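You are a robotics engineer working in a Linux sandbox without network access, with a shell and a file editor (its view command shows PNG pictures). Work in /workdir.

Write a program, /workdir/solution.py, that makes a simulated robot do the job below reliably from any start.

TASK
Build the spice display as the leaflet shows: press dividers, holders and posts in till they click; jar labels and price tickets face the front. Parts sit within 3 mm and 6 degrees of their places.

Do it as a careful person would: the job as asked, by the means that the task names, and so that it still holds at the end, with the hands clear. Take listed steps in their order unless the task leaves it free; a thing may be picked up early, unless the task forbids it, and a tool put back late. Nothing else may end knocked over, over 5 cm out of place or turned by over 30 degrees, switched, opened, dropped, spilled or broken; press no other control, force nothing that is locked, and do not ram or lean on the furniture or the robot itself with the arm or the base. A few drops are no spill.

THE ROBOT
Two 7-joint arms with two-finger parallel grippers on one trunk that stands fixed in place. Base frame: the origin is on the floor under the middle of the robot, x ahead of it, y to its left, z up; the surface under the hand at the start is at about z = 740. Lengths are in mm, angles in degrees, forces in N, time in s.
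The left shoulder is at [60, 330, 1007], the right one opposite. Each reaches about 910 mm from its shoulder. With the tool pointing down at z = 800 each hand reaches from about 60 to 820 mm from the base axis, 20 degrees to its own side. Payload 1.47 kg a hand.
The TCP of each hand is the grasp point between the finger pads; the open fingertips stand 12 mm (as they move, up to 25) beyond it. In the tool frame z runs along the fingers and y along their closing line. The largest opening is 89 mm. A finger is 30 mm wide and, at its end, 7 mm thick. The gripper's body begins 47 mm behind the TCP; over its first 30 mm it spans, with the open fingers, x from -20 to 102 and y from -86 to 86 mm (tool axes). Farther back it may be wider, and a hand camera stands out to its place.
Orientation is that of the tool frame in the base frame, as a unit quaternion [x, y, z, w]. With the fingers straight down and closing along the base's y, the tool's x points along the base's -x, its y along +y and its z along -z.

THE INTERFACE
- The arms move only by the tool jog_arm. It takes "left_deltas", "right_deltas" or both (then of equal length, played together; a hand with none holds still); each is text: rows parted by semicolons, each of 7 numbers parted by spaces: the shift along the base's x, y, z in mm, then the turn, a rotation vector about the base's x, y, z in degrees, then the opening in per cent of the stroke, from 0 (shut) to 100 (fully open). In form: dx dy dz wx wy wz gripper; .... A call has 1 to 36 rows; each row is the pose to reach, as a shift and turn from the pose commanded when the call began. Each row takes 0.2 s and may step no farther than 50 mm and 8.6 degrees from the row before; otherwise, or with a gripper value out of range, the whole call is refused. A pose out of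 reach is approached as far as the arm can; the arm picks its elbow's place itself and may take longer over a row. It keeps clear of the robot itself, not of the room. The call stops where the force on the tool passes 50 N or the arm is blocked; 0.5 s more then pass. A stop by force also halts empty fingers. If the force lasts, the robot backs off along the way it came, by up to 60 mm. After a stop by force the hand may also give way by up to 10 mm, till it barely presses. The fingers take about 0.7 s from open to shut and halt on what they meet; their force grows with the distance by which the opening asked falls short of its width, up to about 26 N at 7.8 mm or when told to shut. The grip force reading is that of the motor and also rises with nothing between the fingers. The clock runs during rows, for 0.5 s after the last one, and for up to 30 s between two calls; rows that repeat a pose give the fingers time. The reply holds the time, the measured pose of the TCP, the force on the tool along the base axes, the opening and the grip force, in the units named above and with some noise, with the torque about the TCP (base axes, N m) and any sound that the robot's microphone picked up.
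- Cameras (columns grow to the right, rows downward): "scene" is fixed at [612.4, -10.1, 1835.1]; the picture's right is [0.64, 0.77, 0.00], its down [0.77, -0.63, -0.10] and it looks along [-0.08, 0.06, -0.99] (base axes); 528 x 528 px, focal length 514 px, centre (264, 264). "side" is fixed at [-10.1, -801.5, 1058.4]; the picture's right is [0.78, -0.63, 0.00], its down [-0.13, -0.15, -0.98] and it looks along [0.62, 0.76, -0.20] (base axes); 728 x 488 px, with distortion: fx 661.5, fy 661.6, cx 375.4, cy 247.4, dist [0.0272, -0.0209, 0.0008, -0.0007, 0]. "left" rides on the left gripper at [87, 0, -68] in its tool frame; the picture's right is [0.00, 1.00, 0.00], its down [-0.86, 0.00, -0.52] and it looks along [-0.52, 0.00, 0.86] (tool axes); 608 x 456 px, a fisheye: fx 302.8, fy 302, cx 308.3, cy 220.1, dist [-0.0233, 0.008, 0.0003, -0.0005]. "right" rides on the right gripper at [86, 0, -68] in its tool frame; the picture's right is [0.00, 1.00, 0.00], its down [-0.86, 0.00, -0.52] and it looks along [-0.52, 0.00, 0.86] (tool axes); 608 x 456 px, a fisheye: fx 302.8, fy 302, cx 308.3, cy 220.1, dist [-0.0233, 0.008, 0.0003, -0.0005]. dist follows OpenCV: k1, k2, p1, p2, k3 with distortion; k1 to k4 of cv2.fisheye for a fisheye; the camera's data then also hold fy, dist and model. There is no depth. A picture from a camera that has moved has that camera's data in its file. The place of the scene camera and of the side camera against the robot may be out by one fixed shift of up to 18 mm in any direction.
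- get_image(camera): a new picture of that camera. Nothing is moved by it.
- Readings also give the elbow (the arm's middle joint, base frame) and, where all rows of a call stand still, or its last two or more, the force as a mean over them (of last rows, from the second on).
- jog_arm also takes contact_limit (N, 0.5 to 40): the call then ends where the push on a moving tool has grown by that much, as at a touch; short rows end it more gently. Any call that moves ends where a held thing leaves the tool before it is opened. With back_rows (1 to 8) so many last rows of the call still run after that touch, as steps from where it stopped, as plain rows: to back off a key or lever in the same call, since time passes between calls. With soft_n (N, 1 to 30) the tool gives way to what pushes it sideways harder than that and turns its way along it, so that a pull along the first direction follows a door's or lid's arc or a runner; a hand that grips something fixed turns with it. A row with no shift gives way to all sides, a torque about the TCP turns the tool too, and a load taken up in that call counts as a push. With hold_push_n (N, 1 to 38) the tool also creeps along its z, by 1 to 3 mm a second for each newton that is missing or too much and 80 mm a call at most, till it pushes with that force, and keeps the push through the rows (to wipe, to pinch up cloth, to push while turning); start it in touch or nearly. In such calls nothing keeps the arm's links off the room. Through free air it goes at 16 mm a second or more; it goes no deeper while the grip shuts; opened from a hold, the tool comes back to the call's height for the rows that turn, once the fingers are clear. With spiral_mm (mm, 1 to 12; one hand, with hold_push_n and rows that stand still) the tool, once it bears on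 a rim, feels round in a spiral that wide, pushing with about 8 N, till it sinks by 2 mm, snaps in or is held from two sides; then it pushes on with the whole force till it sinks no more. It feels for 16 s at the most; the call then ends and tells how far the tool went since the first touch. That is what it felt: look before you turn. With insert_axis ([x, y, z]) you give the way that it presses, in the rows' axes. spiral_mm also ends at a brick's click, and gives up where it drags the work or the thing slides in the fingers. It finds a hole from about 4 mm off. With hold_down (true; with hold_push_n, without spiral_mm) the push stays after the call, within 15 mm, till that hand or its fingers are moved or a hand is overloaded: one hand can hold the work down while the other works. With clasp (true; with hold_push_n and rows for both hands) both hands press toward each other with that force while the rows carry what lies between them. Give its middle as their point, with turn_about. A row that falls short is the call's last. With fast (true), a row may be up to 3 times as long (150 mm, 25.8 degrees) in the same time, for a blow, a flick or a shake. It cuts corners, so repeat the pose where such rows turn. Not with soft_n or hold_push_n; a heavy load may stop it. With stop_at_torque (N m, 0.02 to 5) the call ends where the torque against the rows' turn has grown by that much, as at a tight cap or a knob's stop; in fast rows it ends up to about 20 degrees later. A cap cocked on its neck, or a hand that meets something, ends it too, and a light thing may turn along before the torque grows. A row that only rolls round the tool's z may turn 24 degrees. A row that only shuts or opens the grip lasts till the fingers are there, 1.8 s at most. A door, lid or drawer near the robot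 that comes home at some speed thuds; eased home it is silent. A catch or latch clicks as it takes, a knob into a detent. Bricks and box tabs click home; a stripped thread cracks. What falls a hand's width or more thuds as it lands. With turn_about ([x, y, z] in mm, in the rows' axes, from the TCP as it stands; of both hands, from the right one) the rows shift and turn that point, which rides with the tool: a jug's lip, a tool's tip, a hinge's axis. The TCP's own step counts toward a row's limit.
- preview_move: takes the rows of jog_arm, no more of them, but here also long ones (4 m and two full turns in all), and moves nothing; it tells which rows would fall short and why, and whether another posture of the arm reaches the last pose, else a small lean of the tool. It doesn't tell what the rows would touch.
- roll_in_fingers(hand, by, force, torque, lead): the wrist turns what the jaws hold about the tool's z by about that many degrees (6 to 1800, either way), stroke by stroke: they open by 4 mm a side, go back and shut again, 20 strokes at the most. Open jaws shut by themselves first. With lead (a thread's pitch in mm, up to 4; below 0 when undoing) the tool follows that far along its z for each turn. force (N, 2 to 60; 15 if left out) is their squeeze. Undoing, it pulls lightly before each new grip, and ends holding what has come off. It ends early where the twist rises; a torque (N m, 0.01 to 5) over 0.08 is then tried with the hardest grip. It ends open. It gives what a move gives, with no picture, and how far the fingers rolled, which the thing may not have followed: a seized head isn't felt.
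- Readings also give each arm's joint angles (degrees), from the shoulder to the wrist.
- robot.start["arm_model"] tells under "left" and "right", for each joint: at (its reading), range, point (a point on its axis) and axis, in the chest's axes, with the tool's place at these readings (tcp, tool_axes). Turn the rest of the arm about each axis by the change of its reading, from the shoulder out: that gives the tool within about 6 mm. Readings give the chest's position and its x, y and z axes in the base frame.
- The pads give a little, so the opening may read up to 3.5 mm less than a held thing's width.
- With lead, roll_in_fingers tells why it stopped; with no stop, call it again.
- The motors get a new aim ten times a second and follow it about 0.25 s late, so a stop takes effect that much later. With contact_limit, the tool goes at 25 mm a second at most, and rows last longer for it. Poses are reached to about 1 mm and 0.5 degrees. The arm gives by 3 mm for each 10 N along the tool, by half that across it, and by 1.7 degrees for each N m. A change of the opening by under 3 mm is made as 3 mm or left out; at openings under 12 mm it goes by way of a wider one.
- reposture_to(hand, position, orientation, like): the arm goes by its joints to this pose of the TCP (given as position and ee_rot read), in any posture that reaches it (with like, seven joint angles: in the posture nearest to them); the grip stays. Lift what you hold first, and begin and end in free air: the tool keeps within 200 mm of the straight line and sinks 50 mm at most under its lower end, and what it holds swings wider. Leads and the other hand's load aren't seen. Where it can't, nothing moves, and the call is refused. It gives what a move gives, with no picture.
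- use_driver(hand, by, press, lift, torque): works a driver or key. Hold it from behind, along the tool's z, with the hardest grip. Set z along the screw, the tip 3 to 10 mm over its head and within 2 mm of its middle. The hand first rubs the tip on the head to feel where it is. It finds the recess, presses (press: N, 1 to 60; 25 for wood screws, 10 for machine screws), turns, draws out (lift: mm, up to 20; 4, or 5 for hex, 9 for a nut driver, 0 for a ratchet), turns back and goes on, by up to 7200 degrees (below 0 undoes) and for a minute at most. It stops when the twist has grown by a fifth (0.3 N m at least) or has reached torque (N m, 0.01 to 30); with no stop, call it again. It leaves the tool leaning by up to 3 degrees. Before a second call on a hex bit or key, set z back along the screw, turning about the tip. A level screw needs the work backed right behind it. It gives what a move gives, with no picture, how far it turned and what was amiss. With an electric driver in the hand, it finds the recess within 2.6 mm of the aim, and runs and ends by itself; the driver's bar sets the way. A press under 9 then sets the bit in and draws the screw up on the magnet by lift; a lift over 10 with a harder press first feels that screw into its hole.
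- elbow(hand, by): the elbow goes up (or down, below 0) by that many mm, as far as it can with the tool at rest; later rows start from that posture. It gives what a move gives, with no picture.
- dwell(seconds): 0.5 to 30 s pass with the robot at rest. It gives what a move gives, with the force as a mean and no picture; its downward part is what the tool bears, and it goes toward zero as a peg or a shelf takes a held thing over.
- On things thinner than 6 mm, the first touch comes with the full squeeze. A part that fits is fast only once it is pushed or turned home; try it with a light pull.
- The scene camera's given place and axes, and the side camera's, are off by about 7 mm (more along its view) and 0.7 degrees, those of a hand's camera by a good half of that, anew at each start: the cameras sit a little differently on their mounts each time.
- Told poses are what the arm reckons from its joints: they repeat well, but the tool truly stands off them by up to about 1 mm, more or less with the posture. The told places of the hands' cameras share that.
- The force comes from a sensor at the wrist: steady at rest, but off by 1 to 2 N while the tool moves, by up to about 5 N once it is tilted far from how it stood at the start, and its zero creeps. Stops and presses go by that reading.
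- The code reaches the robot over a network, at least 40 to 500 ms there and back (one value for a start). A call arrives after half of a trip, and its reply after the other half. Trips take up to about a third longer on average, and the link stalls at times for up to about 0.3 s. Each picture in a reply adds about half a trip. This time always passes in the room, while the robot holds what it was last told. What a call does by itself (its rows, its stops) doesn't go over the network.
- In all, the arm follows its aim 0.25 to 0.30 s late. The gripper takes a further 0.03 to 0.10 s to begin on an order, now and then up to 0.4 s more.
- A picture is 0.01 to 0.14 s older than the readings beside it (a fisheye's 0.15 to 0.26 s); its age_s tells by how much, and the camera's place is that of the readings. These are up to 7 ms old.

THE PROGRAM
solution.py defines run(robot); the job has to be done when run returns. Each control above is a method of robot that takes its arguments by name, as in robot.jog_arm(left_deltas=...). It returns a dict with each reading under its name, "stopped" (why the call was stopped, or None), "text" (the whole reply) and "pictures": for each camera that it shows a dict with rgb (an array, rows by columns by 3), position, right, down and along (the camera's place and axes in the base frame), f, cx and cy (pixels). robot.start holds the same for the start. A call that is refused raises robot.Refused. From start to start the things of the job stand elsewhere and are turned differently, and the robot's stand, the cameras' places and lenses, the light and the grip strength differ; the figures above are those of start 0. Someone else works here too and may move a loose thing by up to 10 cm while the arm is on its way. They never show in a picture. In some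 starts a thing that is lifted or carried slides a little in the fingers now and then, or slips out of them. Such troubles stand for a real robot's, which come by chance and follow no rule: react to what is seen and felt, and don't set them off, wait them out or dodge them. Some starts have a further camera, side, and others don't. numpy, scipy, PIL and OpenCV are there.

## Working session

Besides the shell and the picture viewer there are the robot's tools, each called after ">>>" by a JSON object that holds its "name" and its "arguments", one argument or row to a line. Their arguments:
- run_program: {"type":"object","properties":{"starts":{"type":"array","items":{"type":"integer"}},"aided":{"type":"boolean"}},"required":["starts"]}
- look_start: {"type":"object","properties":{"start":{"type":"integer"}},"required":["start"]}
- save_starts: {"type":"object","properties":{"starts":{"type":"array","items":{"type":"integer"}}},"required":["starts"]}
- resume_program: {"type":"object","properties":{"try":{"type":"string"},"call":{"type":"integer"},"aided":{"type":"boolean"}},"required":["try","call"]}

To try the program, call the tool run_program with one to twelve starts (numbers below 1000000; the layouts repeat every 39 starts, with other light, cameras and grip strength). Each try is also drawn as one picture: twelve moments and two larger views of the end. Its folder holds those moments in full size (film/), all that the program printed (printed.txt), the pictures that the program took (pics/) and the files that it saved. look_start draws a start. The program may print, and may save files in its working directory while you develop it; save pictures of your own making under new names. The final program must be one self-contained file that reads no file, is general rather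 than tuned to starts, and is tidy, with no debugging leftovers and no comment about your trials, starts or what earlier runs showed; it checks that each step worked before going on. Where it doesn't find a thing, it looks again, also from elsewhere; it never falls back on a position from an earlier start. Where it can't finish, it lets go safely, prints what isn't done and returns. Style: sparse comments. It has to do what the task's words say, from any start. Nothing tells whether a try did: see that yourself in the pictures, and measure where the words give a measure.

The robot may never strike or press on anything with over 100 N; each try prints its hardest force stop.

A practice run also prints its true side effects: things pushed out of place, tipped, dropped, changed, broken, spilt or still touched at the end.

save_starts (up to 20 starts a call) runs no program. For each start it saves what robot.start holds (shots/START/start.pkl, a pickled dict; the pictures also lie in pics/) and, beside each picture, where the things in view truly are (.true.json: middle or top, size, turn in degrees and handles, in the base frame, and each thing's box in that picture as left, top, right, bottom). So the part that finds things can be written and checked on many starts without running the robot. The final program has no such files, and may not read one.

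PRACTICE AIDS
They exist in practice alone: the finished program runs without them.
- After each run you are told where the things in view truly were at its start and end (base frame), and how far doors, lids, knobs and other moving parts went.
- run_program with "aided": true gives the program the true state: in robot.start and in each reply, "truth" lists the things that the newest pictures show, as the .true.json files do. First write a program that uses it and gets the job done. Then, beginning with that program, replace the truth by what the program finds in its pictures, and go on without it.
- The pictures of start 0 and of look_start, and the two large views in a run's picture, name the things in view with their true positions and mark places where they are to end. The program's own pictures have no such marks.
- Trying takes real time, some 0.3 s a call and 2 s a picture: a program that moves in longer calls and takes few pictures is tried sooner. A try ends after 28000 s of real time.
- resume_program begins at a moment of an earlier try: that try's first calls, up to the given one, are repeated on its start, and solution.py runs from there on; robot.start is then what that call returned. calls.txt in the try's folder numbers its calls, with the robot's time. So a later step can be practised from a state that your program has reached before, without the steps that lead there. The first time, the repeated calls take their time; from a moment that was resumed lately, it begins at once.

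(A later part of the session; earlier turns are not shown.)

```bash
cd /workdir && cat src/d_plan.py src/e_look.py
```

```text
# ---------------------------------------------------------------- grasps

# For each part: the closing line, the width along it, the thin way of the part where it lies on its side,
# and points for the pads, each with how far the fingertips go past it and a cost.
PINCHES = {
    'divider': [(Y, 5, None, [((0, 0, 30), 10, 0), ((0, 0, 30), 4, 2), ((32, 0, 26), 10, 2), ((-32, 0, 26), 10, 2)]),
                (Z, 40, Y, [((x, 0, 20), 1.5, 4 + abs(x) / 13) for x in (0, 13, -13)])],
    'post': [pinch for a in range(0, 180, 30) for pinch in (
        (heading(a), 13, None, [((0, 0, 98), 12, 0), ((0, 0, 112), 4.5, 3.7), ((0, 0, 6), 4.5, 3.8)]),
        (heading(a), 13, heading(a + 90), [((0, 0, z), 4.5, 2 + abs(z - 60) / 30) for z in (60, 90, 30)]))],
    'holder': [(X, 9, None, [((0, 0, 13), 8, 0), ((0, 0, 16), 5, .4)]), (X, 11.4, None, [((0, y, 10), 2, 8) for y in (-19, 19)]),
               (Y, 52, X, [((0, 0, z), 4, 3 + abs(z - 10) / 6) for z in (10, 17, 3, 24, -4)])],
    'ticket': [(X, 2, None, [((0, 0, 31), 6, 0), ((0, 0, 33), 3, .5), ((0, 0, 5), 6, 4)]
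                + [((0, y, z), 4, 4) for y in (-17, 17) for z in (5, 20)]),
               (Y, 44, X, [((0, 0, z), -1, 6 + abs(z - 16) / 5) for z in (18, 12, 24, 6, 30)])],
    'jar': [(heading(a), 46, None, [((0, 0, 76), 9, 0), ((0, 0, 79), 4.5, 1), ((0, 0, 36), 10, 3)]) for a in range(0, 180, 15)]
           + [(heading(a), 46, None, [(s * heading(a + 90) + 76 * Z, 9, .5) for s in (8, -8)]) for a in (45, 135)],
    'sign': [(X, 12, None, [((0, y, 42), 12, abs(y) / 30) for y in (0, 45, -45)]),
             (Z, 55, X, [((0, y, 27.5), 6, 3 + abs(y) / 45) for y in (0, 45, -45)] + [((0, 0, 27.5), -1, 7)])],
}
TURNS = {'divider': (0, 180), 'holder': (0, 180), 'sign': (0, 180), 'post': range(0, 360, 30)}
HOVER = 30


def apart(a, b, within=12.0):
    return min(a.distance(moved(b.pose, b.shape.points), within), b.distance(moved(a.pose, a.shape.points), within))


def hand_at(T, gap):
    return Thing('hand', T, shape=gripper(round(gap)))


def backed(T, distance):
    return shifted(T, -distance * T[:3, 2])


class Grasp:
    """A way to hold a part: the pose of the tool in the part's frame."""

    def __init__(self, kind, tcp, width, cost=0.0):
        self.kind, self.tcp, self.width, self.cost = kind, tcp, width, cost
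        self.by_edges = kind in ('ticket', 'divider') and width > 30

    def possible(self):
        return apart(hand_at(self.tcp, self.width + 2), Thing(self.kind, np.eye(4))) > .3


@functools.cache
def grasps(kind):
    found = []
    for axis, width, thin, points in PINCHES[kind]:
        for (point, past, cost), degrees, s in itertools.product(points, range(0, 360, 15), (1, -1)):
            approach = turn(axis, degrees) @ (X if axis[2] else -Z)
            R = np.c_[np.cross(s * axis, approach), s * axis, approach]
            found.append(Grasp(kind, pose(point + approach * (past - fingertip(width)), R), width, cost))
            if thin is not None and .7 < abs(approach @ thin) < .99:
                # A leaning hand takes a lying part with the corners of its fingers.
                down = thin * np.sign(approach @ thin)
                corner = R @ (16 * np.sign(R[:, 0] @ down), 0, fingertip(width))
                found.append(Grasp(kind, pose(point + past * down - corner, R), width, cost + 1))
    return found


class Stance:
    """An arm holding a part, by a grasp, where the part rests or is to rest."""

    def __init__(self, arm, grasp, where, placing):
        self.arm, self.grasp, self.where, self.placing = arm, grasp, where, placing
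        self.tcp = where @ grasp.tcp
        self.tilt = angle(self.tcp[:3, 2], -Z)
        self.way = unit(Z - self.tcp[:3, 1] * self.tcp[2, 1])
        facing = np.arctan2(-self.tcp[0, 1], self.tcp[1, 1]) - np.arctan2(*(self.tcp[:3, 3] - arm.shoulder)[1::-1])
        self.twist = wrap(np.degrees(facing) - 180)
        stretch = max(norm(self.tcp[:3, 3] - 247 * self.tcp[:3, 2] - arm.shoulder) - 660, 0)
        self.cost = (grasp.cost / 2 + (self.tilt / (22 if placing else 32)) ** 2 + (self.twist / 170) ** 4 + (stretch / 55) ** 2
                     + (not placing) * max(-arm.outward * self.tcp[1, 3], 0) / 100)
        self.gap = self.extra = None

    def hover(self):
        """The tool's pose with the fingertips above the part's top."""
        top = moved(self.where, SHAPES[self.grasp.kind].corners)[:, 2].max()
        return shifted(self.tcp, self.way * (top + HOVER - moved(self.tcp, gripper(round(self.gap)).corners)[:, 2].min()))

    def judge(self, obstacles):
        """Picks the opening to come or leave with, and returns the further cost of tight room; inf if it can't be done."""
        if self.extra is None:
            self.extra = self.tightness(obstacles)
        return self.extra

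    def tightness(self, obstacles):
        arm, width = self.arm, self.grasp.width
        if norm(self.tcp[:3, 3] - 247 * self.tcp[:3, 2] - arm.shoulder) > 725 or not self.grasp.possible:
            return np.inf
        near = [t for t in obstacles if norm(t.centre - self.tcp[:3, 3]) < t.shape.radius + 260]
        if (least := self.spare(self.tcp, width + 1, near)) < 0:
            return np.inf
        for h in (0, 90):
            if (q := arm.posture(shifted(self.tcp, h * self.way))) is None or arm.link_room(q, obstacles) < AMPLE:
                return np.inf
        for cost, more in enumerate((16, 11, 7, 4) if self.placing else (8, 5) if self.grasp.by_edges else (26, 18, 12, 8, 5)):
            self.gap = min(max(width + more, 13), 88)
            if min(self.spare(shifted(self.tcp, h * self.way), self.gap, near) for h in (0, 12, 30, 55, 85)) >= min(more / 8, 2):
                return (.15 if self.placing else .35) * cost + .1 * max(5 - least, 0)
        return np.inf

    def spare(self, T, gap, obstacles):
        """Room beyond the least that the fingers need, and that the rest of the hand needs."""
        hand = hand_at(T, gap)
        points, fingers = moved(T, hand.shape.points), hand.shape.points[:, 2] > fingertip(gap) - 43
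        floors = [t for t in obstacles if t.kind in FLOORS]
        if self.arm.rig.room(points[fingers], floors, 2) < (-1.5 if self.grasp.by_edges else 1.2):
            return -1.0
        spare = self.arm.rig.room(points[~fingers], obstacles, 11) - 5
        for thing in obstacles:
            if thing not in floors and norm(thing.centre - T[:3, 3]) < thing.shape.radius + 90 and spare >= 0:
                spare = min(spare, apart(hand, thing) - 1)
        return spare


def cheapest(options, obstacles, count=1):
    """Of (cost, stances) options, those few that cost least once their stances are judged."""
    best = []
    for cost, stances in sorted(options, key=lambda option: option[0]):
        if len(best) >= count and cost >= best[count - 1][0]:
            break
        for stance in sorted(stances, key=lambda s: s.extra is None):
            if (cost := cost + stance.judge(obstacles)) == np.inf:
                break
        else:
            best = sorted(best + [(cost, stances)], key=lambda option: option[0])
    return best[:count]


def meeting(give, take, obstacles):
    """A pose in free air at which the part can pass from one grasp to the other, with its cost; None if there is none."""
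    a, b = give.grasp.tcp, take.grasp.tcp
    if not 25 < angle(a[:3, 2], b[:3, 2]) < 140:
        return None
    room = min(apart(hand_at(backed(U, d), one.grasp.width + 16), hand_at(V, two.grasp.width), 15)
               for U, V, one, two in ((b, a, take, give), (a, b, give, take)) for d in (0, 20, 45))
    if room < 4:
        return None
    down, across = unit(a[:3, 2] + b[:3, 2]), unit(a[:3, 2] - b[:3, 2])
    middle = give.arm.rig.base.pose[:3, 3] * (1, 0, 1)
    level = Rotation.align_vectors([-Z, unit(take.arm.shoulder - give.arm.shoulder)], [down, across])[0].as_matrix()
    choices = itertools.product((0, 25, -25, 50, -50), (0, 20, -20), (-105, -50, 10), (90, 140, 190, 240))
    for spin, lean, x, z in sorted(choices, key=lambda c: abs(c[0]) / 25 + abs(c[1]) / 20 + c[2] / 60 + c[3] / 70)[:60]:
        R = turn(Z, spin) @ turn(X, lean) @ level
        M = pose(middle + (x, 0, z) - R @ (a + b)[:3, 3] / 2, R)
        poses = [(s.arm, backed(M @ s.grasp.tcp, d)) for s in (give, take) for d in (0, 55)]
        if all(arm.rig.room(moved(T, gripper(60).points), obstacles, 25) >= 25 and arm.posture(T) is not None for arm, T in poses):
            return M, (15 - room) / 8 + (abs(spin) + abs(lean)) / 60
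    return None


class Plan:
    """How a part gets to its goal: taken up by one stance, set down by another, between hands at meet if they differ."""

    def __init__(self, cost, pick, place, meet=None):
        self.cost, self.pick, self.place, self.meet = cost, pick, place, meet


def plan(arms, part, goals, obstacles, holding=None):
    """The best plan to bring the part to one of the goals, or None. holding: the stance of an arm that has it already."""
    goals = [goal @ flat(0, 0, 0, yaw) for goal in goals for yaw in TURNS.get(part.kind, (0,))]
    places_by = lambda arm, grasp: [s for goal in goals if goal[2, :3] @ grasp.tcp[:3, 2] < -.62 for s in [Stance(arm, grasp, goal, True)]]
    if holding:
        picks = [holding]
    elif any(apart(Thing(part.kind, shifted(part.pose, h * Z)), t) < min(apart(part, t), 0) - 1
             for h in (10, 25, 45) for t in obstacles if t.kind in PINCHES and not t.placed):
        return None
    else:
        picks = [Stance(arm, grasp, part.pose, False) for grasp in grasps(part.kind) for arm in arms
                 if part.pose[2, :3] @ grasp.tcp[:3, 2] < -.48 and abs(part.pose[2, :3] @ grasp.tcp[:3, 1]) < .5]
    direct = cheapest([(pick.cost + place.cost + abs(pick.twist - place.twist) / 200, (pick, place))
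                       for pick in picks for place in places_by(pick.arm, pick.grasp)], obstacles)
    plans = [Plan(cost, *stances) for cost, stances in direct]
    for arm in arms:
        if plans and min(p.cost for p in plans) < 6:
            break
        gives = cheapest([(s.cost, (s,)) for s in picks if s.arm is arm], obstacles, 24)
        takes = gives and cheapest([(s.cost, (s,)) for grasp in grasps(part.kind) for s in places_by(arm.other, grasp)], obstacles, 24)
        for cost, give, take in sorted(((a + b + 4, give, take) for a, (give,) in gives for b, (take,) in takes), key=lambda o: o[0]):
            if plans and cost >= min(p.cost for p in plans) - .5:
                break
            if met := meeting(give, take, obstacles):
                plans.append(Plan(cost + met[1], give, take, met[0]))
    return min(plans, key=lambda p: p.cost, default=None)


# ---------------------------------------------------------------- keeping track of things

ZONE = Shape([box((-200, 170), 480, (-18, 140)), Prism([(0, 120), (0, 400), (330, 400), (330, 250)], -400, 400, axis=1)], 50)
MAT_SLOTS = {'divider': MAT_DIVIDERS, 'post': MAT_POSTS, 'holder': MAT_HOLDERS, 'ticket': MAT_TICKETS}
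SURE = {'divider': .85, 'post': .85, 'holder': .85, 'ticket': .9, 'jar': .88, 'sign': .85}


class Scene(Rig):
    """Finds the things on the table and keeps their poses up to date."""

    def __init__(self, robot):
        super().__init__(robot)
        self.base = self.lanes = None
        self.mats = {}
        self.parts = [Thing('jar', colour=c) for c in COLOURS for _ in JAR_ROWS] + [Thing('sign')]
        self.parts += [Thing(kind) for kind in PRESSED for _ in MAT_SLOTS[kind]] + [Thing('ticket', colour=c) for c in COLOURS]

    def known(self, but=None):
        return [t for t in self.things if t.pose is not None and t is not but and t.kind != 'zone']

    def nearest_arms(self, point, azimuth=180):
        """The free arms, by their nearness to that side of the point."""
        return sorted((arm for arm in self.arms if not arm.held), key=lambda arm: norm(arm.shoulder - point - 120 * heading(azimuth)))

    def overview(self):
        view = View(self.picture('scene'))
        view.blockers = [body for arm in self.arms for body in arm.bodies()]
        note('look', self, view)  #dev
        return view

    def find_base(self):
        """A view that shows the base's holes, and the base's rough pose."""
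        for arm in self.arms:
            arm.park()
        looks = [self.overview] + [functools.partial(arm.watch, np.array([x, y * arm.outward, self.table]), [180], 70, 400)
                                   for x, y in ((550, 0), (700, 100), (450, 250)) for arm in self.arms]
        for look in looks:
            if view := look():
                count, T = match_holes(view, self.table + TABLE_TO_BASE)
                if count > 8:
                    return view, T
        raise Trouble('the base was not found')

    def survey(self, twist):
        """Finds everything, and how the hand cameras sit; twist turns the ring of views."""
        self.things, self.mats, self.lanes = list(self.parts), {}, None
        for part in self.parts:
            part.pose = None
        first, T = self.find_base()
        self.base, zone = Thing('base', T), Thing('zone', pose(T[:3, 3]), shape=ZONE)
        self.things += [self.base, zone]
        first.white = plate_colour([first], T)
        rough = sorted(find_mats([first], self.base, self.table), key=lambda M: -M[1, 3])
        if len(rough) < 2:
            rough = [T @ flat(-20, y, TABLE_TO_MAT - TABLE_TO_BASE) for y in (300, -300)]
        plate, sides = [], []
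        for arm, M in zip(self.arms, rough):
            own = np.degrees(np.arctan2(*(arm.shoulder - T[:3, 3])[1::-1]))
            plate.append([view for aim, azimuth, elevation, distance in (
                ((0, 0, 0), own, 45, 290), ((-30, 40, 0), own - 80, 70, 250), ((0, -50, 0), own, 88, 230),
                ((-30, -40, 0), own + 80, 70, 250), ((-20, 50, 0), 180, 55, 250))
                if (view := arm.watch(moved(T, aim), [azimuth + twist], elevation, distance, 30, True))])
            sides.append([view for aim, azimuth, elevation, distance in (
                ((30, 0, 0), -90 * arm.outward, 65, 270), ((0, 0, 0), 180, 45, 300), ((0, 0, 0), 180, 75, 330),
                ((40, 60 * arm.outward, 0), 90 * arm.outward, 65, 270))
                if (view := arm.watch(moved(M, aim), [azimuth + twist], elevation, distance, fresh=True))])
            arm.park()
        self.base.pose, mounts, counts = calibrate(plate, T)
        if min(counts) < 3:
            raise Trouble('the hand cameras did not see the base well enough')
        self.table = self.base.pose[2, 3] - TABLE_TO_BASE
        for arm, mount, near, far in zip(self.arms, mounts, plate, sides):
            arm.mount, arm.white = mount, plate_colour(near, self.base.pose)
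            for view in near + far:
                view.pose, view.white = view.anchor @ mount, arm.white
        first.pose = shifted(first.pose, (self.base.pose - T)[:3, 3])
        self.lay_out(first, sum(plate, []), sides)
        self.things.remove(zone)

    def lay_out(self, first, plate, sides):
        """Finds the mats, the leaflet and the parts in the survey's views."""
        mats = find_mats([first] + sum(sides, []), self.base, self.table)
        if len(mats) < 2:
            raise Trouble('the two mats were not found')
        views = {id(M): max(sides, key=lambda side: -norm(side[0].eye - M[:3, 3])) for M in mats}
        warmth = lambda M: sum(level_map(seen := views[id(M)], [likeness(v, c) for v in seen], M[:3, 3] + 84 * Z, 130, 5)[0].sum()
                               for c in ('red', 'yellow'))
        for kind, M in zip(('parts mat', 'jar mat'), sorted(mats, key=warmth)):
            mat = self.mats[kind] = Thing(kind, M)
            mat.views = views[id(M)]
            mat.pose = fit(mat, mat.views, self.known(), (6, 6, 0, 0, 0, 2))[0]
            self.things.append(mat)
        leaflet, met = find_leaflet([first] + plate[::2], self.known(), self.base, self.table)
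        self.things.append(leaflet)
        self.lanes = lane_colours(leaflet, plate, self.known(leaflet))
        for azimuth, arm in itertools.product((0, 25), self.arms):
            if not self.lanes and (view := arm.watch(moved(leaflet.pose, (20, -105, 40)), [yaw_of(leaflet.pose) + 180 + azimuth], 40, 280)):
                leaflet.pose = find_leaflet([first, view], self.known(leaflet), self.base, self.table)[0].pose
                self.lanes = lane_colours(leaflet, [view], self.known(leaflet))
        if not self.lanes:
            raise Trouble("the leaflet's plan could not be read")
        for part in self.parts:
            mat = self.mats['jar mat' if part.colour else 'parts mat']
            part.last, others = mat.pose[:3, 3], self.known()
            for slot in MAT_SLOTS.get(part.kind, ()):
                if all(norm(t.pose[:3, 3] - moved(mat.pose, slot)) > 10 for t in others if t in self.parts):
                    seen = Sighting(Blotch(part, mat.views, others), others, mat.pose @ pose(slot), (1, 1, .3, .3, .3, 1))
                    if seen.worth > (.75 if part.colour else .5) and (not part.colour or seen.share > 0):
                        part.pose, part.views = seen.pose, list(mat.views)
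                        break
            if part.pose is None:
                self.spot(part, mat.views, part.last, 320)
        for part in self.parts:
            if part.pose is None:
                self.hunt(part)
        note('layout', *[f'\n{t} {ps(t.pose)}' for t in self.things])  #dev

    def spot(self, part, views, centre, reach):
        return self.accept(part, views, search(part, views, self.known(part), self.table, centre, reach))

    def accept(self, part, views, found, leeway=0.0):
        note('best', part, found and found.pose, found and found.worth, [view.id for view in views])  #dev
        if not found or found.worth < SURE[part.kind] - leeway:
            return False
        part.pose, part.views = found.pose, list(views)
        self.read_print(part)
        note('found', part, part.pose, found.worth)  #dev
        return True

    def surround(self, centre, distance, elevation=55):
        """Views of a place from above and from three sides."""
        def looks(azimuth, rise):
            arms = self.nearest_arms(centre, azimuth)
            for arm in arms:
                yield arm.watch(centre, [azimuth], rise, distance, fresh=True)
            for arm in arms:
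                if not (arm.other.held or arm.other.parked()) and arm.other.go_home():
                    yield arm.watch(centre, [azimuth], rise, distance, fresh=True)

        views, twist = [], RNG.uniform(-20, 20)
        for azimuth, rise in ((180, 85), (130, elevation), (-130, elevation), (0, 65)):
            views += itertools.islice(filter(None, looks(azimuth + twist, rise)), 1)
        return self.anchor(views) if views and norm(centre - self.base.centre) < 170 else views

    def hunt(self, part):
        """Looks for a lost part from several sides, near where it last was and then farther off."""
        places = [part.last] + [t.pose[:3, 3] + (0, y, 0) for t in (*self.mats.values(), self.base) for y in (110, -110)]
        for centre in sorted(places, key=lambda place: norm(place - part.last)):
            for distance, reach, leeway in ((270, 220, 0), (200, 50, .15)):
                centre = np.r_[centre[:2], self.table + 30]
                views = self.surround(centre, distance)
                found = len(views) > 1 and search(part, views, self.known(part), self.table, centre, reach)
                if self.accept(part, views, found, leeway):
                    return self.review(views, part)
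                if not found or found.worth < SURE[part.kind] - .35:
                    break
                centre = moved(found.pose, part.shape.centre)
                part.hints = [found.pose] + part.hints[-3:]
        raise Trouble(f'the {part} was not found')

    def in_holder(self, part):
        return abs(part.pose[2, 0]) < .4 and any(t.kind == 'holder' and t.placed and apart(part, t) < 1 for t in self.known(part))

    def read_print(self, part):
        """Turns the part's pose to match its label or print, and tells whether that is beyond doubt."""
        others = self.known(part)
        if part.kind == 'jar':
            part.pose, margin = facing_label(part, part.pose, part.views, others)
        elif part.kind == 'ticket' and self.in_holder(part):
            # The holder hides the print, but a ticket only gets into it the way round that it was held.
            part.pose = min(same_outline(part, part.pose), key=lambda T: norm(rotvec(T @ inv(self.base.pose))))
            return True
        elif part.kind in ('ticket', 'sign'):
            part.pose, margin = upright_print(part, part.pose, part.views, others)
        else:
            return True
        note('print', part, part.pose, margin, [view.id for view in part.views])  #dev
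        return margin > CLEAR

    def study(self, part):
        """Takes further looks till the part's label or print is beyond doubt."""
        for i in range(4):
            if self.read_print(part):
                return
            lying = abs(part.pose[2, 2]) < .7
            normal = heading(180 + (LABEL * (-1) ** i if part.kind == 'jar' else 180 * (i % 2)))
            points = normal * (part.shape.hi[0] + 3) + np.linspace(.3, .6, 4)[:, None] * part.shape.hi * Z
            azimuth = np.degrees(np.arctan2(*(part.pose[:3, :3] @ normal)[1::-1]))
            for arm in self.nearest_arms(part.centre)[:1]:
                view = (arm.watch(part.centre, [azimuth], 75, 200, 90, True) if lying
                        else arm.watch(part.centre, [azimuth], 42, 200, 45, True, part, points))
                if view and not self.confirm(part, view, i > 0):
                    self.hunt(part)

    def confirm(self, part, view, lenient=False):
        """Corrects a resting part's pose by a new view, or finds where it has been moved; failing that, the part is lost.

        With lenient it is enough that the view does not speak against the pose.
        """
        others, spread = self.known(part), (2, 2, .3, .3, .3, 2.5)
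        blotch = Blotch(part, [view], others)
        seen = Sighting(blotch, others, part.pose, spread)
        if seen.worth > SURE[part.kind] - (.3 if part.kind in PRESSED else .2) and norm(moved(seen.pose, part.shape.centre) - part.centre) < 4:
            part.views = part.views + [view]
            part.pose = Sighting(Blotch(part, part.views[-4:], others), others, seen.pose, spread).pose
        elif not (lenient and blotch.share(part.pose) > -.1 or self.spot(part, [view], part.centre, 130)):
            part.lose()
        return part.pose is not None

    def review(self, views, but=None):
        """Looks again for the loose parts that these views do not show where they were."""
        for part in self.parts:
            if part.pose is None or part is but or part.placed and part.kind in PRESSED or any(part is arm.held for arm in self.arms):
                continue
            near = [view for view in views if norm(view.eye - part.centre) < 330 and view.inside(view.project(part.centre), 25)]
            if near and part.kind != 'post' and Blotch(part, near, self.known(part)).share(part.pose) < -.1:
                note('gone', part, part.pose)  #dev
                part.last, before = part.centre, (part.pose, part.views)
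                if self.spot(part, near, part.last, 130) and norm(part.centre - part.last) < 7:
                    part.pose, part.views = before
                part.placed &= part.pose is before[0]

    def anchor(self, views):
        """Follows the base, which lies loose, then shifts each camera till the base falls where its picture shows it."""
        base, others = self.base, self.known(self.base)
        riders = [t for t in self.parts if t.placed and t.kind in ('divider', 'post')]
        for spread in ((1, 1, 0, 0, 0, .5), (4, 4, 0, 0, 0, 2.5), (12, 12, 0, 0, 0, 6)):
            T, met, length = fit(base, views, others, spread, riders=riders)
            if met > .5 and length > 100:
                for part in self.parts:
                    if part.placed:
                        part.pose = T @ inv(base.pose) @ part.pose
                base.pose = T
                break
        note('base', base.pose, met, length)  #dev
        for view in views:
            T, met, length = fit(base, [view], others, (.6, .6, .6, 0, 0, 0), riders=riders)
            if met > .45 and length > 100:
                view.sag = (base.pose - T)[:3, 3]
                view.pose = shifted(view.pose, view.sag)
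        return views
```

```bash
cd /workdir && awk '/STEP green ticket/{f=1} f{print} /SKIP/{if(f)exit}' runs/024_start92/log.txt | grep -v "^fit\|^sight\|^base\| view " | cut -c1-170 | sed 's/ q\[[^]]*\]//' | head -150
```

```text
STEP green ticket 639.6 261 88.77 1094.09
print green ticket (498.3 360.6 751.8 y-0.2 t0.0) 2.61 [6, 7, 8, 9]
  #262 t649 jog l (456.6 349.7 874.1 y15 t23) F[ 0.1 -0.2  0.4] g18.1   
print green ticket (498.4 359.9 752.2 y0.1 t0.1) 23.15 [6, 7, 8, 9, 60]
plan green ticket (498.4 359.9 752.2 y0.1 t0.1) 0.29 left (498.4 359.9 802.2 y90 t0) 28 left (548.6 2.8 811.5 y90 t0) 18
  #264 t650 jog l (456.8 349.7 874.5 y15 t23) F[ 0.2 -0.1  0.4] g28.0   
  #265 t654 jog l (498.5 359.5 842.5 y90 t0) F[ 0.  -0.2  0.2] g28.0   
  #267 t655 jog l (498.4 359.4 842.6 y90 t0) F[0.  0.  0.2] g28.0   
  #268 t658 jog l (498.1 360.2 802.0 y90 t0) F[ 0.  -0.2  0.3] g28.0 7  
  #269 t659 jog l (498.1 360.2 802.1 y90 t0) F[ 0.  -0.1  0.4] g2.0   
  #270 t660 jog l (498.4 359.7 816.6 y90 t0) F[-0.1 -0.2  0.1] g2.0 25  
  #271 t669 jog l (546.5 6.7 1066.7 y90 t0) F[-0.1 -0.2  0.6] g0.0  row 33 (left hand): the held thing left the tool heard: thud, thud
TROUBLE the green ticket slipped out of the fingers
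  #272 t670 jog l (546.2 6.7 1066.6 y90 t0) F[-0.1 -0.2  0.2] g18.1   
  #273 t672 jog l (546.5 6.1 1106.7 y90 t0) F[-0.1 -0.2  0.1] g18.1 15  
  #274 t676 jog l (580.0 13.7 944.9 y13 t20) F[-0.2 -0.1  0.3] g18.1   
  #276 t684 jog l (500.5 400.4 1017.3 y180 t0) F[ 0.  -0.2  0.1] g18.1   
  #277 t685 rep l (500.3 400.0 1017.2 y180 t0) F[-0.1 -0.1  0.3] g18.1   
  #278 t689 jog l (523.9 59.7 939.2 y-67 t10) F[-0.1 -0.2  0.2] g18.1   
  #280 t700 jog r (492.4 -362.0 1011.6 y-168 t9) F[ 0.   0.6 -0.2] g68.5   
  #281 t702 jog r (500.4 -400.4 1017.1 y180 t0) F[ 0.2  0.6 -0.1] g68.5   
  #282 t707 jog r (488.3 -58.0 925.5 y48 t20) F[0.4 0.3 0. ] g68.5   
  #284 t711 jog r (587.4 -18.4 965.9 y148 t25) F[-0.1  0.2 -0.3] g68.5   
best green ticket (524.3 29.9 740.5 y-1.6 t90.0) 1.34 [62, 63, 64, 65]
print green ticket (524.3 29.9 740.5 y-1.6 t90.0) 0.0 [62, 63, 64, 65]
found green ticket (524.3 29.9 740.5 y-1.6 t90.0) 1.34
print green ticket (524.3 29.9 740.5 y-1.6 t90.0) 0.0 [62, 63, 64, 65]
  #286 t728 jog l (462.8 37.0 844.8 y172 t22) F[-0.1 -0.2  0.5] g18.1   
print green ticket (524.3 30.4 740.4 y-1.6 t90.0) 0.0 [62, 63, 64, 65, 66]
  #288 t734 jog l (517.4 18.4 878.8 y-51 t15) F[-0.2 -0.2  0.3] g18.1   
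print green ticket (524.3 30.4 740.5 y-1.5 t90.1) 0.0 [62, 63, 64, 65, 66, 67]
  #290 t741 jog l (488.4 42.3 852.0 y150 t10) F[-0.2 -0.1  0.4] g18.1   
print green ticket (524.2 30.5 740.6 y-1.6 t90.2) 0.0 [62, 63, 64, 65, 66, 67, 68]
  #292 t748 jog l (522.4 25.5 878.0 y-17 t15) F[-0.3 -0.2  0.3] g18.1   
plan green ticket (524.3 30.5 740.9 y-1.4 t90.3) 8.34 left (506.2 31.1 764.3 y178 t0) 52 right (548.6 2.8 811.5 y-90 t0) 18
  #294 t754 jog l (522.3 25.7 878.1 y-17 t15) F[-0.2 -0.2  0.3] g51.9   
  #295 t758 jog r (499.9 -400.6 1017.0 y-180 t0) F[ 0.2  0.5 -0.4] g68.5   
  #296 t759 rep r (499.8 -400.6 1016.8 y-180 t0) F[ 0.   0.5 -0.6] g68.5   
  #297 t764 jog l (509.1 31.0 849.3 y149 t7) F[-0.2 -0.1  0.3] g51.9   
  #298 t767 jog l (506.0 31.1 793.2 y178 t0) F[-0.3 -0.1  0.2] g51.9   
  #300 t769 jog l (506.0 31.1 793.4 y178 t0) F[-0.2  0.   0.3] g51.9   
  #301 t771 jog l (505.7 30.9 764.5 y178 t0) F[-0.1 -0.2  0.4] g51.9 7  
  #302 t772 jog l (506.0 30.9 762.7 y178 t0) F[-0.4  0.2  0.9] g51.9 3.5 row 6 (left hand): touch 
  #303 t774 jog l (506.1 30.6 762.5 y178 t0) F[-3.2  1.5  7.7] g52.4   
  #304 t776 jog l (510.2 31.8 766.0 y178 t1) F[-0.1  2.6 12.9] g0.0   
  #305 t778 jog l (510.1 31.6 766.3 y178 t1) F[-0.1 -0.2  0.3] g51.9   
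  #306 t780 jog l (501.9 30.6 786.2 y178 t0) F[-0.2 -0.2  0.4] g51.9   
TROUBLE the fingers did not close on the green ticket (0.0 mm)
  #307 t785 jog l (500.2 400.2 1016.8 y-180 t0) F[-0.1 -0.3  0.3] g51.9   
  #308 t786 rep l (500.3 399.9 1016.8 y-180 t0) F[-0.3 -0.4  0.3] g51.9   
  #309 t787 jog r (499.6 -400.0 1016.7 y-180 t0) F[ 0.1  0.3 -0.6] g68.5   
  #310 t792 jog r (538.0 -4.0 951.9 y-12 t19) F[ 0.1 -0.3  0.1] g68.5   
  #311 t794 jog r (540.8 32.8 945.1 y3 t20) F[-0.2  0.2 -0.3] g68.5   
  #313 t799 jog l (450.8 90.7 954.2 y-47 t35) F[-0.1 -0.2  0.2] g51.9   
  #315 t804 jog r (509.2 1.6 942.3 y-162 t34) F[ 0.5  0.2 -0.1] g68.5   
  #316 t809 jog r (484.3 -22.9 939.4 y68 t10) F[ 0.   0.5 -0.2] g68.5   
  #318 t815 jog l (558.7 48.0 1061.1 y-162 t15) F[-0.2 -0.3  0.3] g51.9   
best green ticket (526.4 27.6 740.5 y-3.0 t90.0) 1.29 [71, 72, 73, 74]
print green ticket (526.4 27.6 740.5 y-3.0 t90.0) 0.0 [71, 72, 73, 74]
found green ticket (526.4 27.6 740.5 y-3.0 t90.0) 1.29
print green ticket (526.4 27.6 740.5 y-3.0 t90.0) 0.0 [71, 72, 73, 74]
print green ticket (526.4 27.6 740.5 y-3.0 t90.0) 0.0 [71, 72, 73, 74]
print green ticket (526.4 27.6 740.5 y-3.0 t90.0) 0.0 [71, 72, 73, 74]
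print green ticket (526.4 27.6 740.5 y-3.0 t90.0) 0.0 [71, 72, 73, 74]
plan green ticket (526.4 27.6 740.5 y-3.0 t90.0) 8.34 left (508.4 28.6 764.0 y177 t0) 52 right (548.5 1.7 811.5 y-90 t0) 18
  #320 t837 jog l (558.7 48.2 1061.3 y-162 t15) F[-0.2 -0.2  0.3] g51.9   
  #321 t841 jog r (500.0 -400.4 1017.0 y-180 t0) F[ 0.1  0.8 -0.3] g68.5   
  #322 t844 jog l (508.4 28.8 793.3 y177 t0) F[ 0.  -0.4  0.1] g51.9   
  #324 t846 jog l (508.5 28.8 793.5 y177 t0) F[ 0.1 -0.2  0.1] g51.9   
  #325 t848 jog l (507.9 28.9 764.1 y177 t0) F[ 0.  -0.1  0.2] g51.9 7  
  #326 t849 jog l (507.9 28.4 762.4 y177 t0) F[ 0.  -0.1  0.4] g51.9 3.5 row 4 (left hand): touch 
  #327 t850 jog l (508.1 27.9 762.2 y177 t0) F[-2.6  1.6  7.6] g52.8   
  #328 t853 jog l (510.9 27.7 765.8 y177 t0) F[ 0.7  0.7 11. ] g0.0   
  #329 t855 jog l (510.7 27.9 765.6 y177 t0) F[ 0.1 -0.1  0.2] g51.9   
  #330 t857 jog l (505.0 30.1 786.1 y177 t1) F[ 0.1 -0.2 -0.1] g51.9   
TROUBLE the fingers did not close on the green ticket (0.0 mm)
  #331 t861 jog l (499.9 400.3 1017.4 y-180 t0) F[ 0.  -0.3  0.2] g51.9   
  #332 t867 jog l (539.8 58.5 951.0 y12 t18) F[ 0.  -0.2  0. ] g51.9   
  #333 t868 jog l (542.7 26.8 945.0 y-2 t20) F[-0.1 -0.2  0.1] g51.9   
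  #335 t873 jog l (506.1 51.7 942.2 y160 t34) F[ 0.2 -0.1  0. ] g51.9   
  #336 t878 jog l (472.5 74.9 939.2 y-52 t10) F[-0.1 -0.1  0.1] g51.9   
  #338 t883 jog r (469.5 -45.2 976.1 y63 t10) F[ 0.3  0.3 -0.4] g68.5   
  #340 t887 jog l (499.9 400.2 1016.8 y180 t0) F[ 0.  -0.2  0.3] g51.9   
  #341 t889 rep l (499.7 400.5 1017.1 y180 t0) F[ 0.  -0.2  0.1] g51.9   
  #342 t892 jog l (592.0 25.1 974.6 y178 t10) F[-0.1 -0.1  0.1] g51.9   
best green ticket (526.3 33.0 740.5 y-4.1 t90.0) 1.29 [76, 77, 78, 79]
print green ticket (526.3 33.0 740.5 y-4.1 t90.0) 0.0 [76, 77, 78, 79]
found green ticket (526.3 33.0 740.5 y-4.1 t90.0) 1.29
print green ticket (526.3 33.0 740.5 y-4.1 t90.0) 0.0 [76, 77, 78, 79]
  #344 t912 jog l (480.5 65.4 889.0 y132 t22) F[-0.1  0.   0.4] g51.9   
print green ticket (526.5 33.0 740.4 y-4.4 t90.1) 0.0 [76, 77, 78, 79, 80]
  #346 t918 jog l (550.0 39.6 890.0 y7 t22) F[-0.4 -0.1  0.3] g51.9   
print green ticket (526.5 32.8 740.4 y-4.3 t90.1) 0.0 [76, 77, 78, 79, 80, 81]
  #348 t923 jog l (496.7 51.3 851.6 y125 t10) F[-0.2  0.   0.2] g51.9   
print green ticket (526.4 33.1 740.5 y-4.5 t90.1) 0.0 [76, 77, 78, 79, 80, 81, 82]
  #350 t928 jog l (542.9 62.8 844.0 y40 t22) F[-0.4 -0.1  0.1] g51.9   
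plan green ticket (526.4 33.0 740.6 y-4.4 t90.1) 8.34 left (508.4 34.3 764.1 y176 t0) 52 right (548.7 1.8 811.5 y-90 t0) 18
  #352 t934 jog l (542.8 62.9 844.4 y40 t22) F[-0.4 -0.1  0.2] g51.9   
  #353 t939 jog r (500.0 -400.0 1016.9 y180 t0) F[ 0.   0.5 -0.1] g68.5   
  #354 t945 jog l (508.6 33.9 793.2 y176 t0) F[-0.3 -0.3  0.3] g51.9   
  #356 t946 jog l (508.6 33.9 793.5 y176 t0) F[-0.2 -0.2  0.3] g51.9   
  #357 t948 jog l (508.5 34.2 764.4 y176 t0) F[-0.3 -0.1  0.4] g51.9 7  
  #358 t950 jog l (508.9 34.2 762.6 y176 t0) F[-0.2  0.   0.6] g51.9 3.5 row 4 (left hand): touch 
  #359 t951 jog l (509.1 33.7 762.4 y176 t0) F[-1.9  0.6  7. ] g51.9   
  #360 t953 jog l (510.7 31.8 765.9 y176 t0) F[-0.9  0.1 11.8] g0.0   
  #361 t955 jog l (510.6 31.9 765.6 y176 t0) F[-0.2  0.1  0.4] g52.4   
  #362 t956 jog l (506.0 36.5 785.8 y176 t0) F[-0.2 -0.1  0.3] g52.4   
TROUBLE the fingers did not close on the green ticket (0.0 mm)
  #363 t961 jog l (500.0 400.3 1017.4 y180 t0) F[-0.2 -0.1  0.3] g52.4   
  #364 t962 rep l (499.9 400.1 1017.6 y180 t0) F[-0.3  0.   0.6] g52.4   
  #365 t968 jog l (541.8 44.0 945.4 y16 t20) F[-0.4  0.   0.3] g52.4   
  #367 t971 jog l (453.6 54.0 938.7 y-20 t10) F[0.  0.  0.4] g52.4   
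  #369 t975 jog r (460.5 -69.6 1020.9 y65 t10) F[-0.1  0.   0. ] g68.5   
  #371 t982 jog l (417.7 99.5 970.3 y150 t13) F[-0.2 -0.2  0.2] g52.4   
  #372 t985 jog l (521.0 37.8 970.3 y-165 t15) F[-0.4 -0.1  0.1] g52.4   
best green ticket (527.5 38.1 740.6 y-5.3 t90.0) 1.3 [85, 86, 87, 88]
print green ticket (527.5 38.1 740.6 y-5.3 t90.0) 0.0 [85, 86, 87, 88]
found green ticket (527.5 38.1 740.6 y-5.3 t90.0) 1.3
print green ticket (527.5 38.1 740.6 y-5.3 t90.0) 0.0 [85, 86, 87, 88]
  #374 t997 jog l (500.0 400.1 1017.0 y180 t0) F[-0.1 -0.1  0.2] g52.4   
  #375 t998 rep l (499.9 400.4 1016.7 y180 t0) F[ 0.  -0.3  0.3] g52.4   
  #376 t1003 jog l (508.0 38.7 854.1 y-158 t0) F[-0.2 -0.1  0.3] g52.4   
print green ticket (527.3 38.4 740.7 y-5.2 t90.0) 0.0 [85, 86, 87, 88, 89]
  #378 t1006 jog l (508.7 37.8 854.1 y-115 t0) F[-0.3 -0.1  0.2] g52.4   
print green ticket (527.2 38.6 740.7 y-5.1 t90.0) 0.0 [85, 86, 87, 88, 89, 90]
  #380 t1012 jog l (515.6 60.4 852.2 y77 t10) F[-0.3  0.2  0.3] g52.4   
  #381 t1012 jog l (515.6 60.6 852.1 y74 t10) F[-0.1 -0.2  0.2] g52.4   
print green ticket (527.4 38.5 740.9 y-5.3 t90.0) 0.0 [85, 86, 87, 88, 89, 90, 91]
  #383 t1018 jog l (508.5 39.2 854.1 y-117 t1) F[-0.1 -0.2  0.2] g52.4   
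  #384 t1019 jog l (509.4 38.2 854.0 y-116 t0) F[-0.1 -0.2  0.1] g52.4   
plan green ticket (527.4 38.6 740.9 y-5.0 t90.0) 8.34 left (509.5 40.3 764.4 y175 t0) 52 right (548.3 2.0 811.5 y-90 t0) 18
  #386 t1026 jog l (509.4 38.2 854.1 y-116 t0) F[-0.1 -0.3  0.1] g52.4   
  #387 t1030 jog r (500.0 -400.4 1017.0 y180 t0) F[-0.1  0.5 -0.1] g68.5   
  #388 t1034 jog l (509.1 40.8 793.7 y175 t0) F[-0.2 -0.3  0.1] g52.4   
  #390 t1037 jog l (509.5 40.7 764.4 y175 t0) F[-0.2 -0.2  0.1] g52.4 7  
  #391 t1038 jog l (509.4 40.4 762.5 y175 t0) F[ 0.  -0.2  0.3] g52.4 3.5 row 4 (left hand): touch 
  #392 t1039 jog l (509.5 40.0 762.3 y175 t0) F[-3.4  1.8  7.9] g52.8   
  #393 t1041 jog l (513.1 39.4 766.3 y175 t0) F[-0.1 -0.5  0.7] g0.0  row 1 (left hand): the held thing left the tool 
TROUBLE stopped in row 1 (left hand): the held thing left the tool; the commanded pose is now the measured one
  #394 t1042 jog l (512.7 40.3 793.4 y175 t0) F[-0.3 -0.3 -0.2] g0.0  row 3 (left hand): the held thing left the tool 
print green ticket (527.4 38.7 741.0 y-5.1 t89.9) 0.0 [85, 86, 87, 88, 89, 90, 91, 92, 93]
  #395 t1048 jog l (522.1 57.5 852.3 y54 t10) F[-0.1 -0.2  0. ] g0.0   
best green ticket (528.2 30.2 740.8 y-5.7 t90.0) 1.32 [94]
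print green ticket (528.2 30.2 740.8 y-5.7 t90.0) 0.0 [94]
found green ticket (528.2 30.2 740.8 y-5.7 t90.0) 1.32
print green ticket (528.2 30.2 740.8 y-5.7 t90.0) 0.0 [94]
  #397 t1055 jog l (500.6 399.7 1017.3 y180 t0) F[ 0.  -0.6  0.2] g0.0   
  #398 t1056 rep l (500.9 399.4 1017.5 y180 t0) F[ 0.  -0.6  0.1] g0.0   
  #399 t1062 jog l (525.3 47.2 851.4 y45 t10) F[-0.1 -0.2 -0.1] g0.0   
print green ticket (527.9 30.2 741.0 y-5.8 t90.1) 0.0 [94, 95]
```

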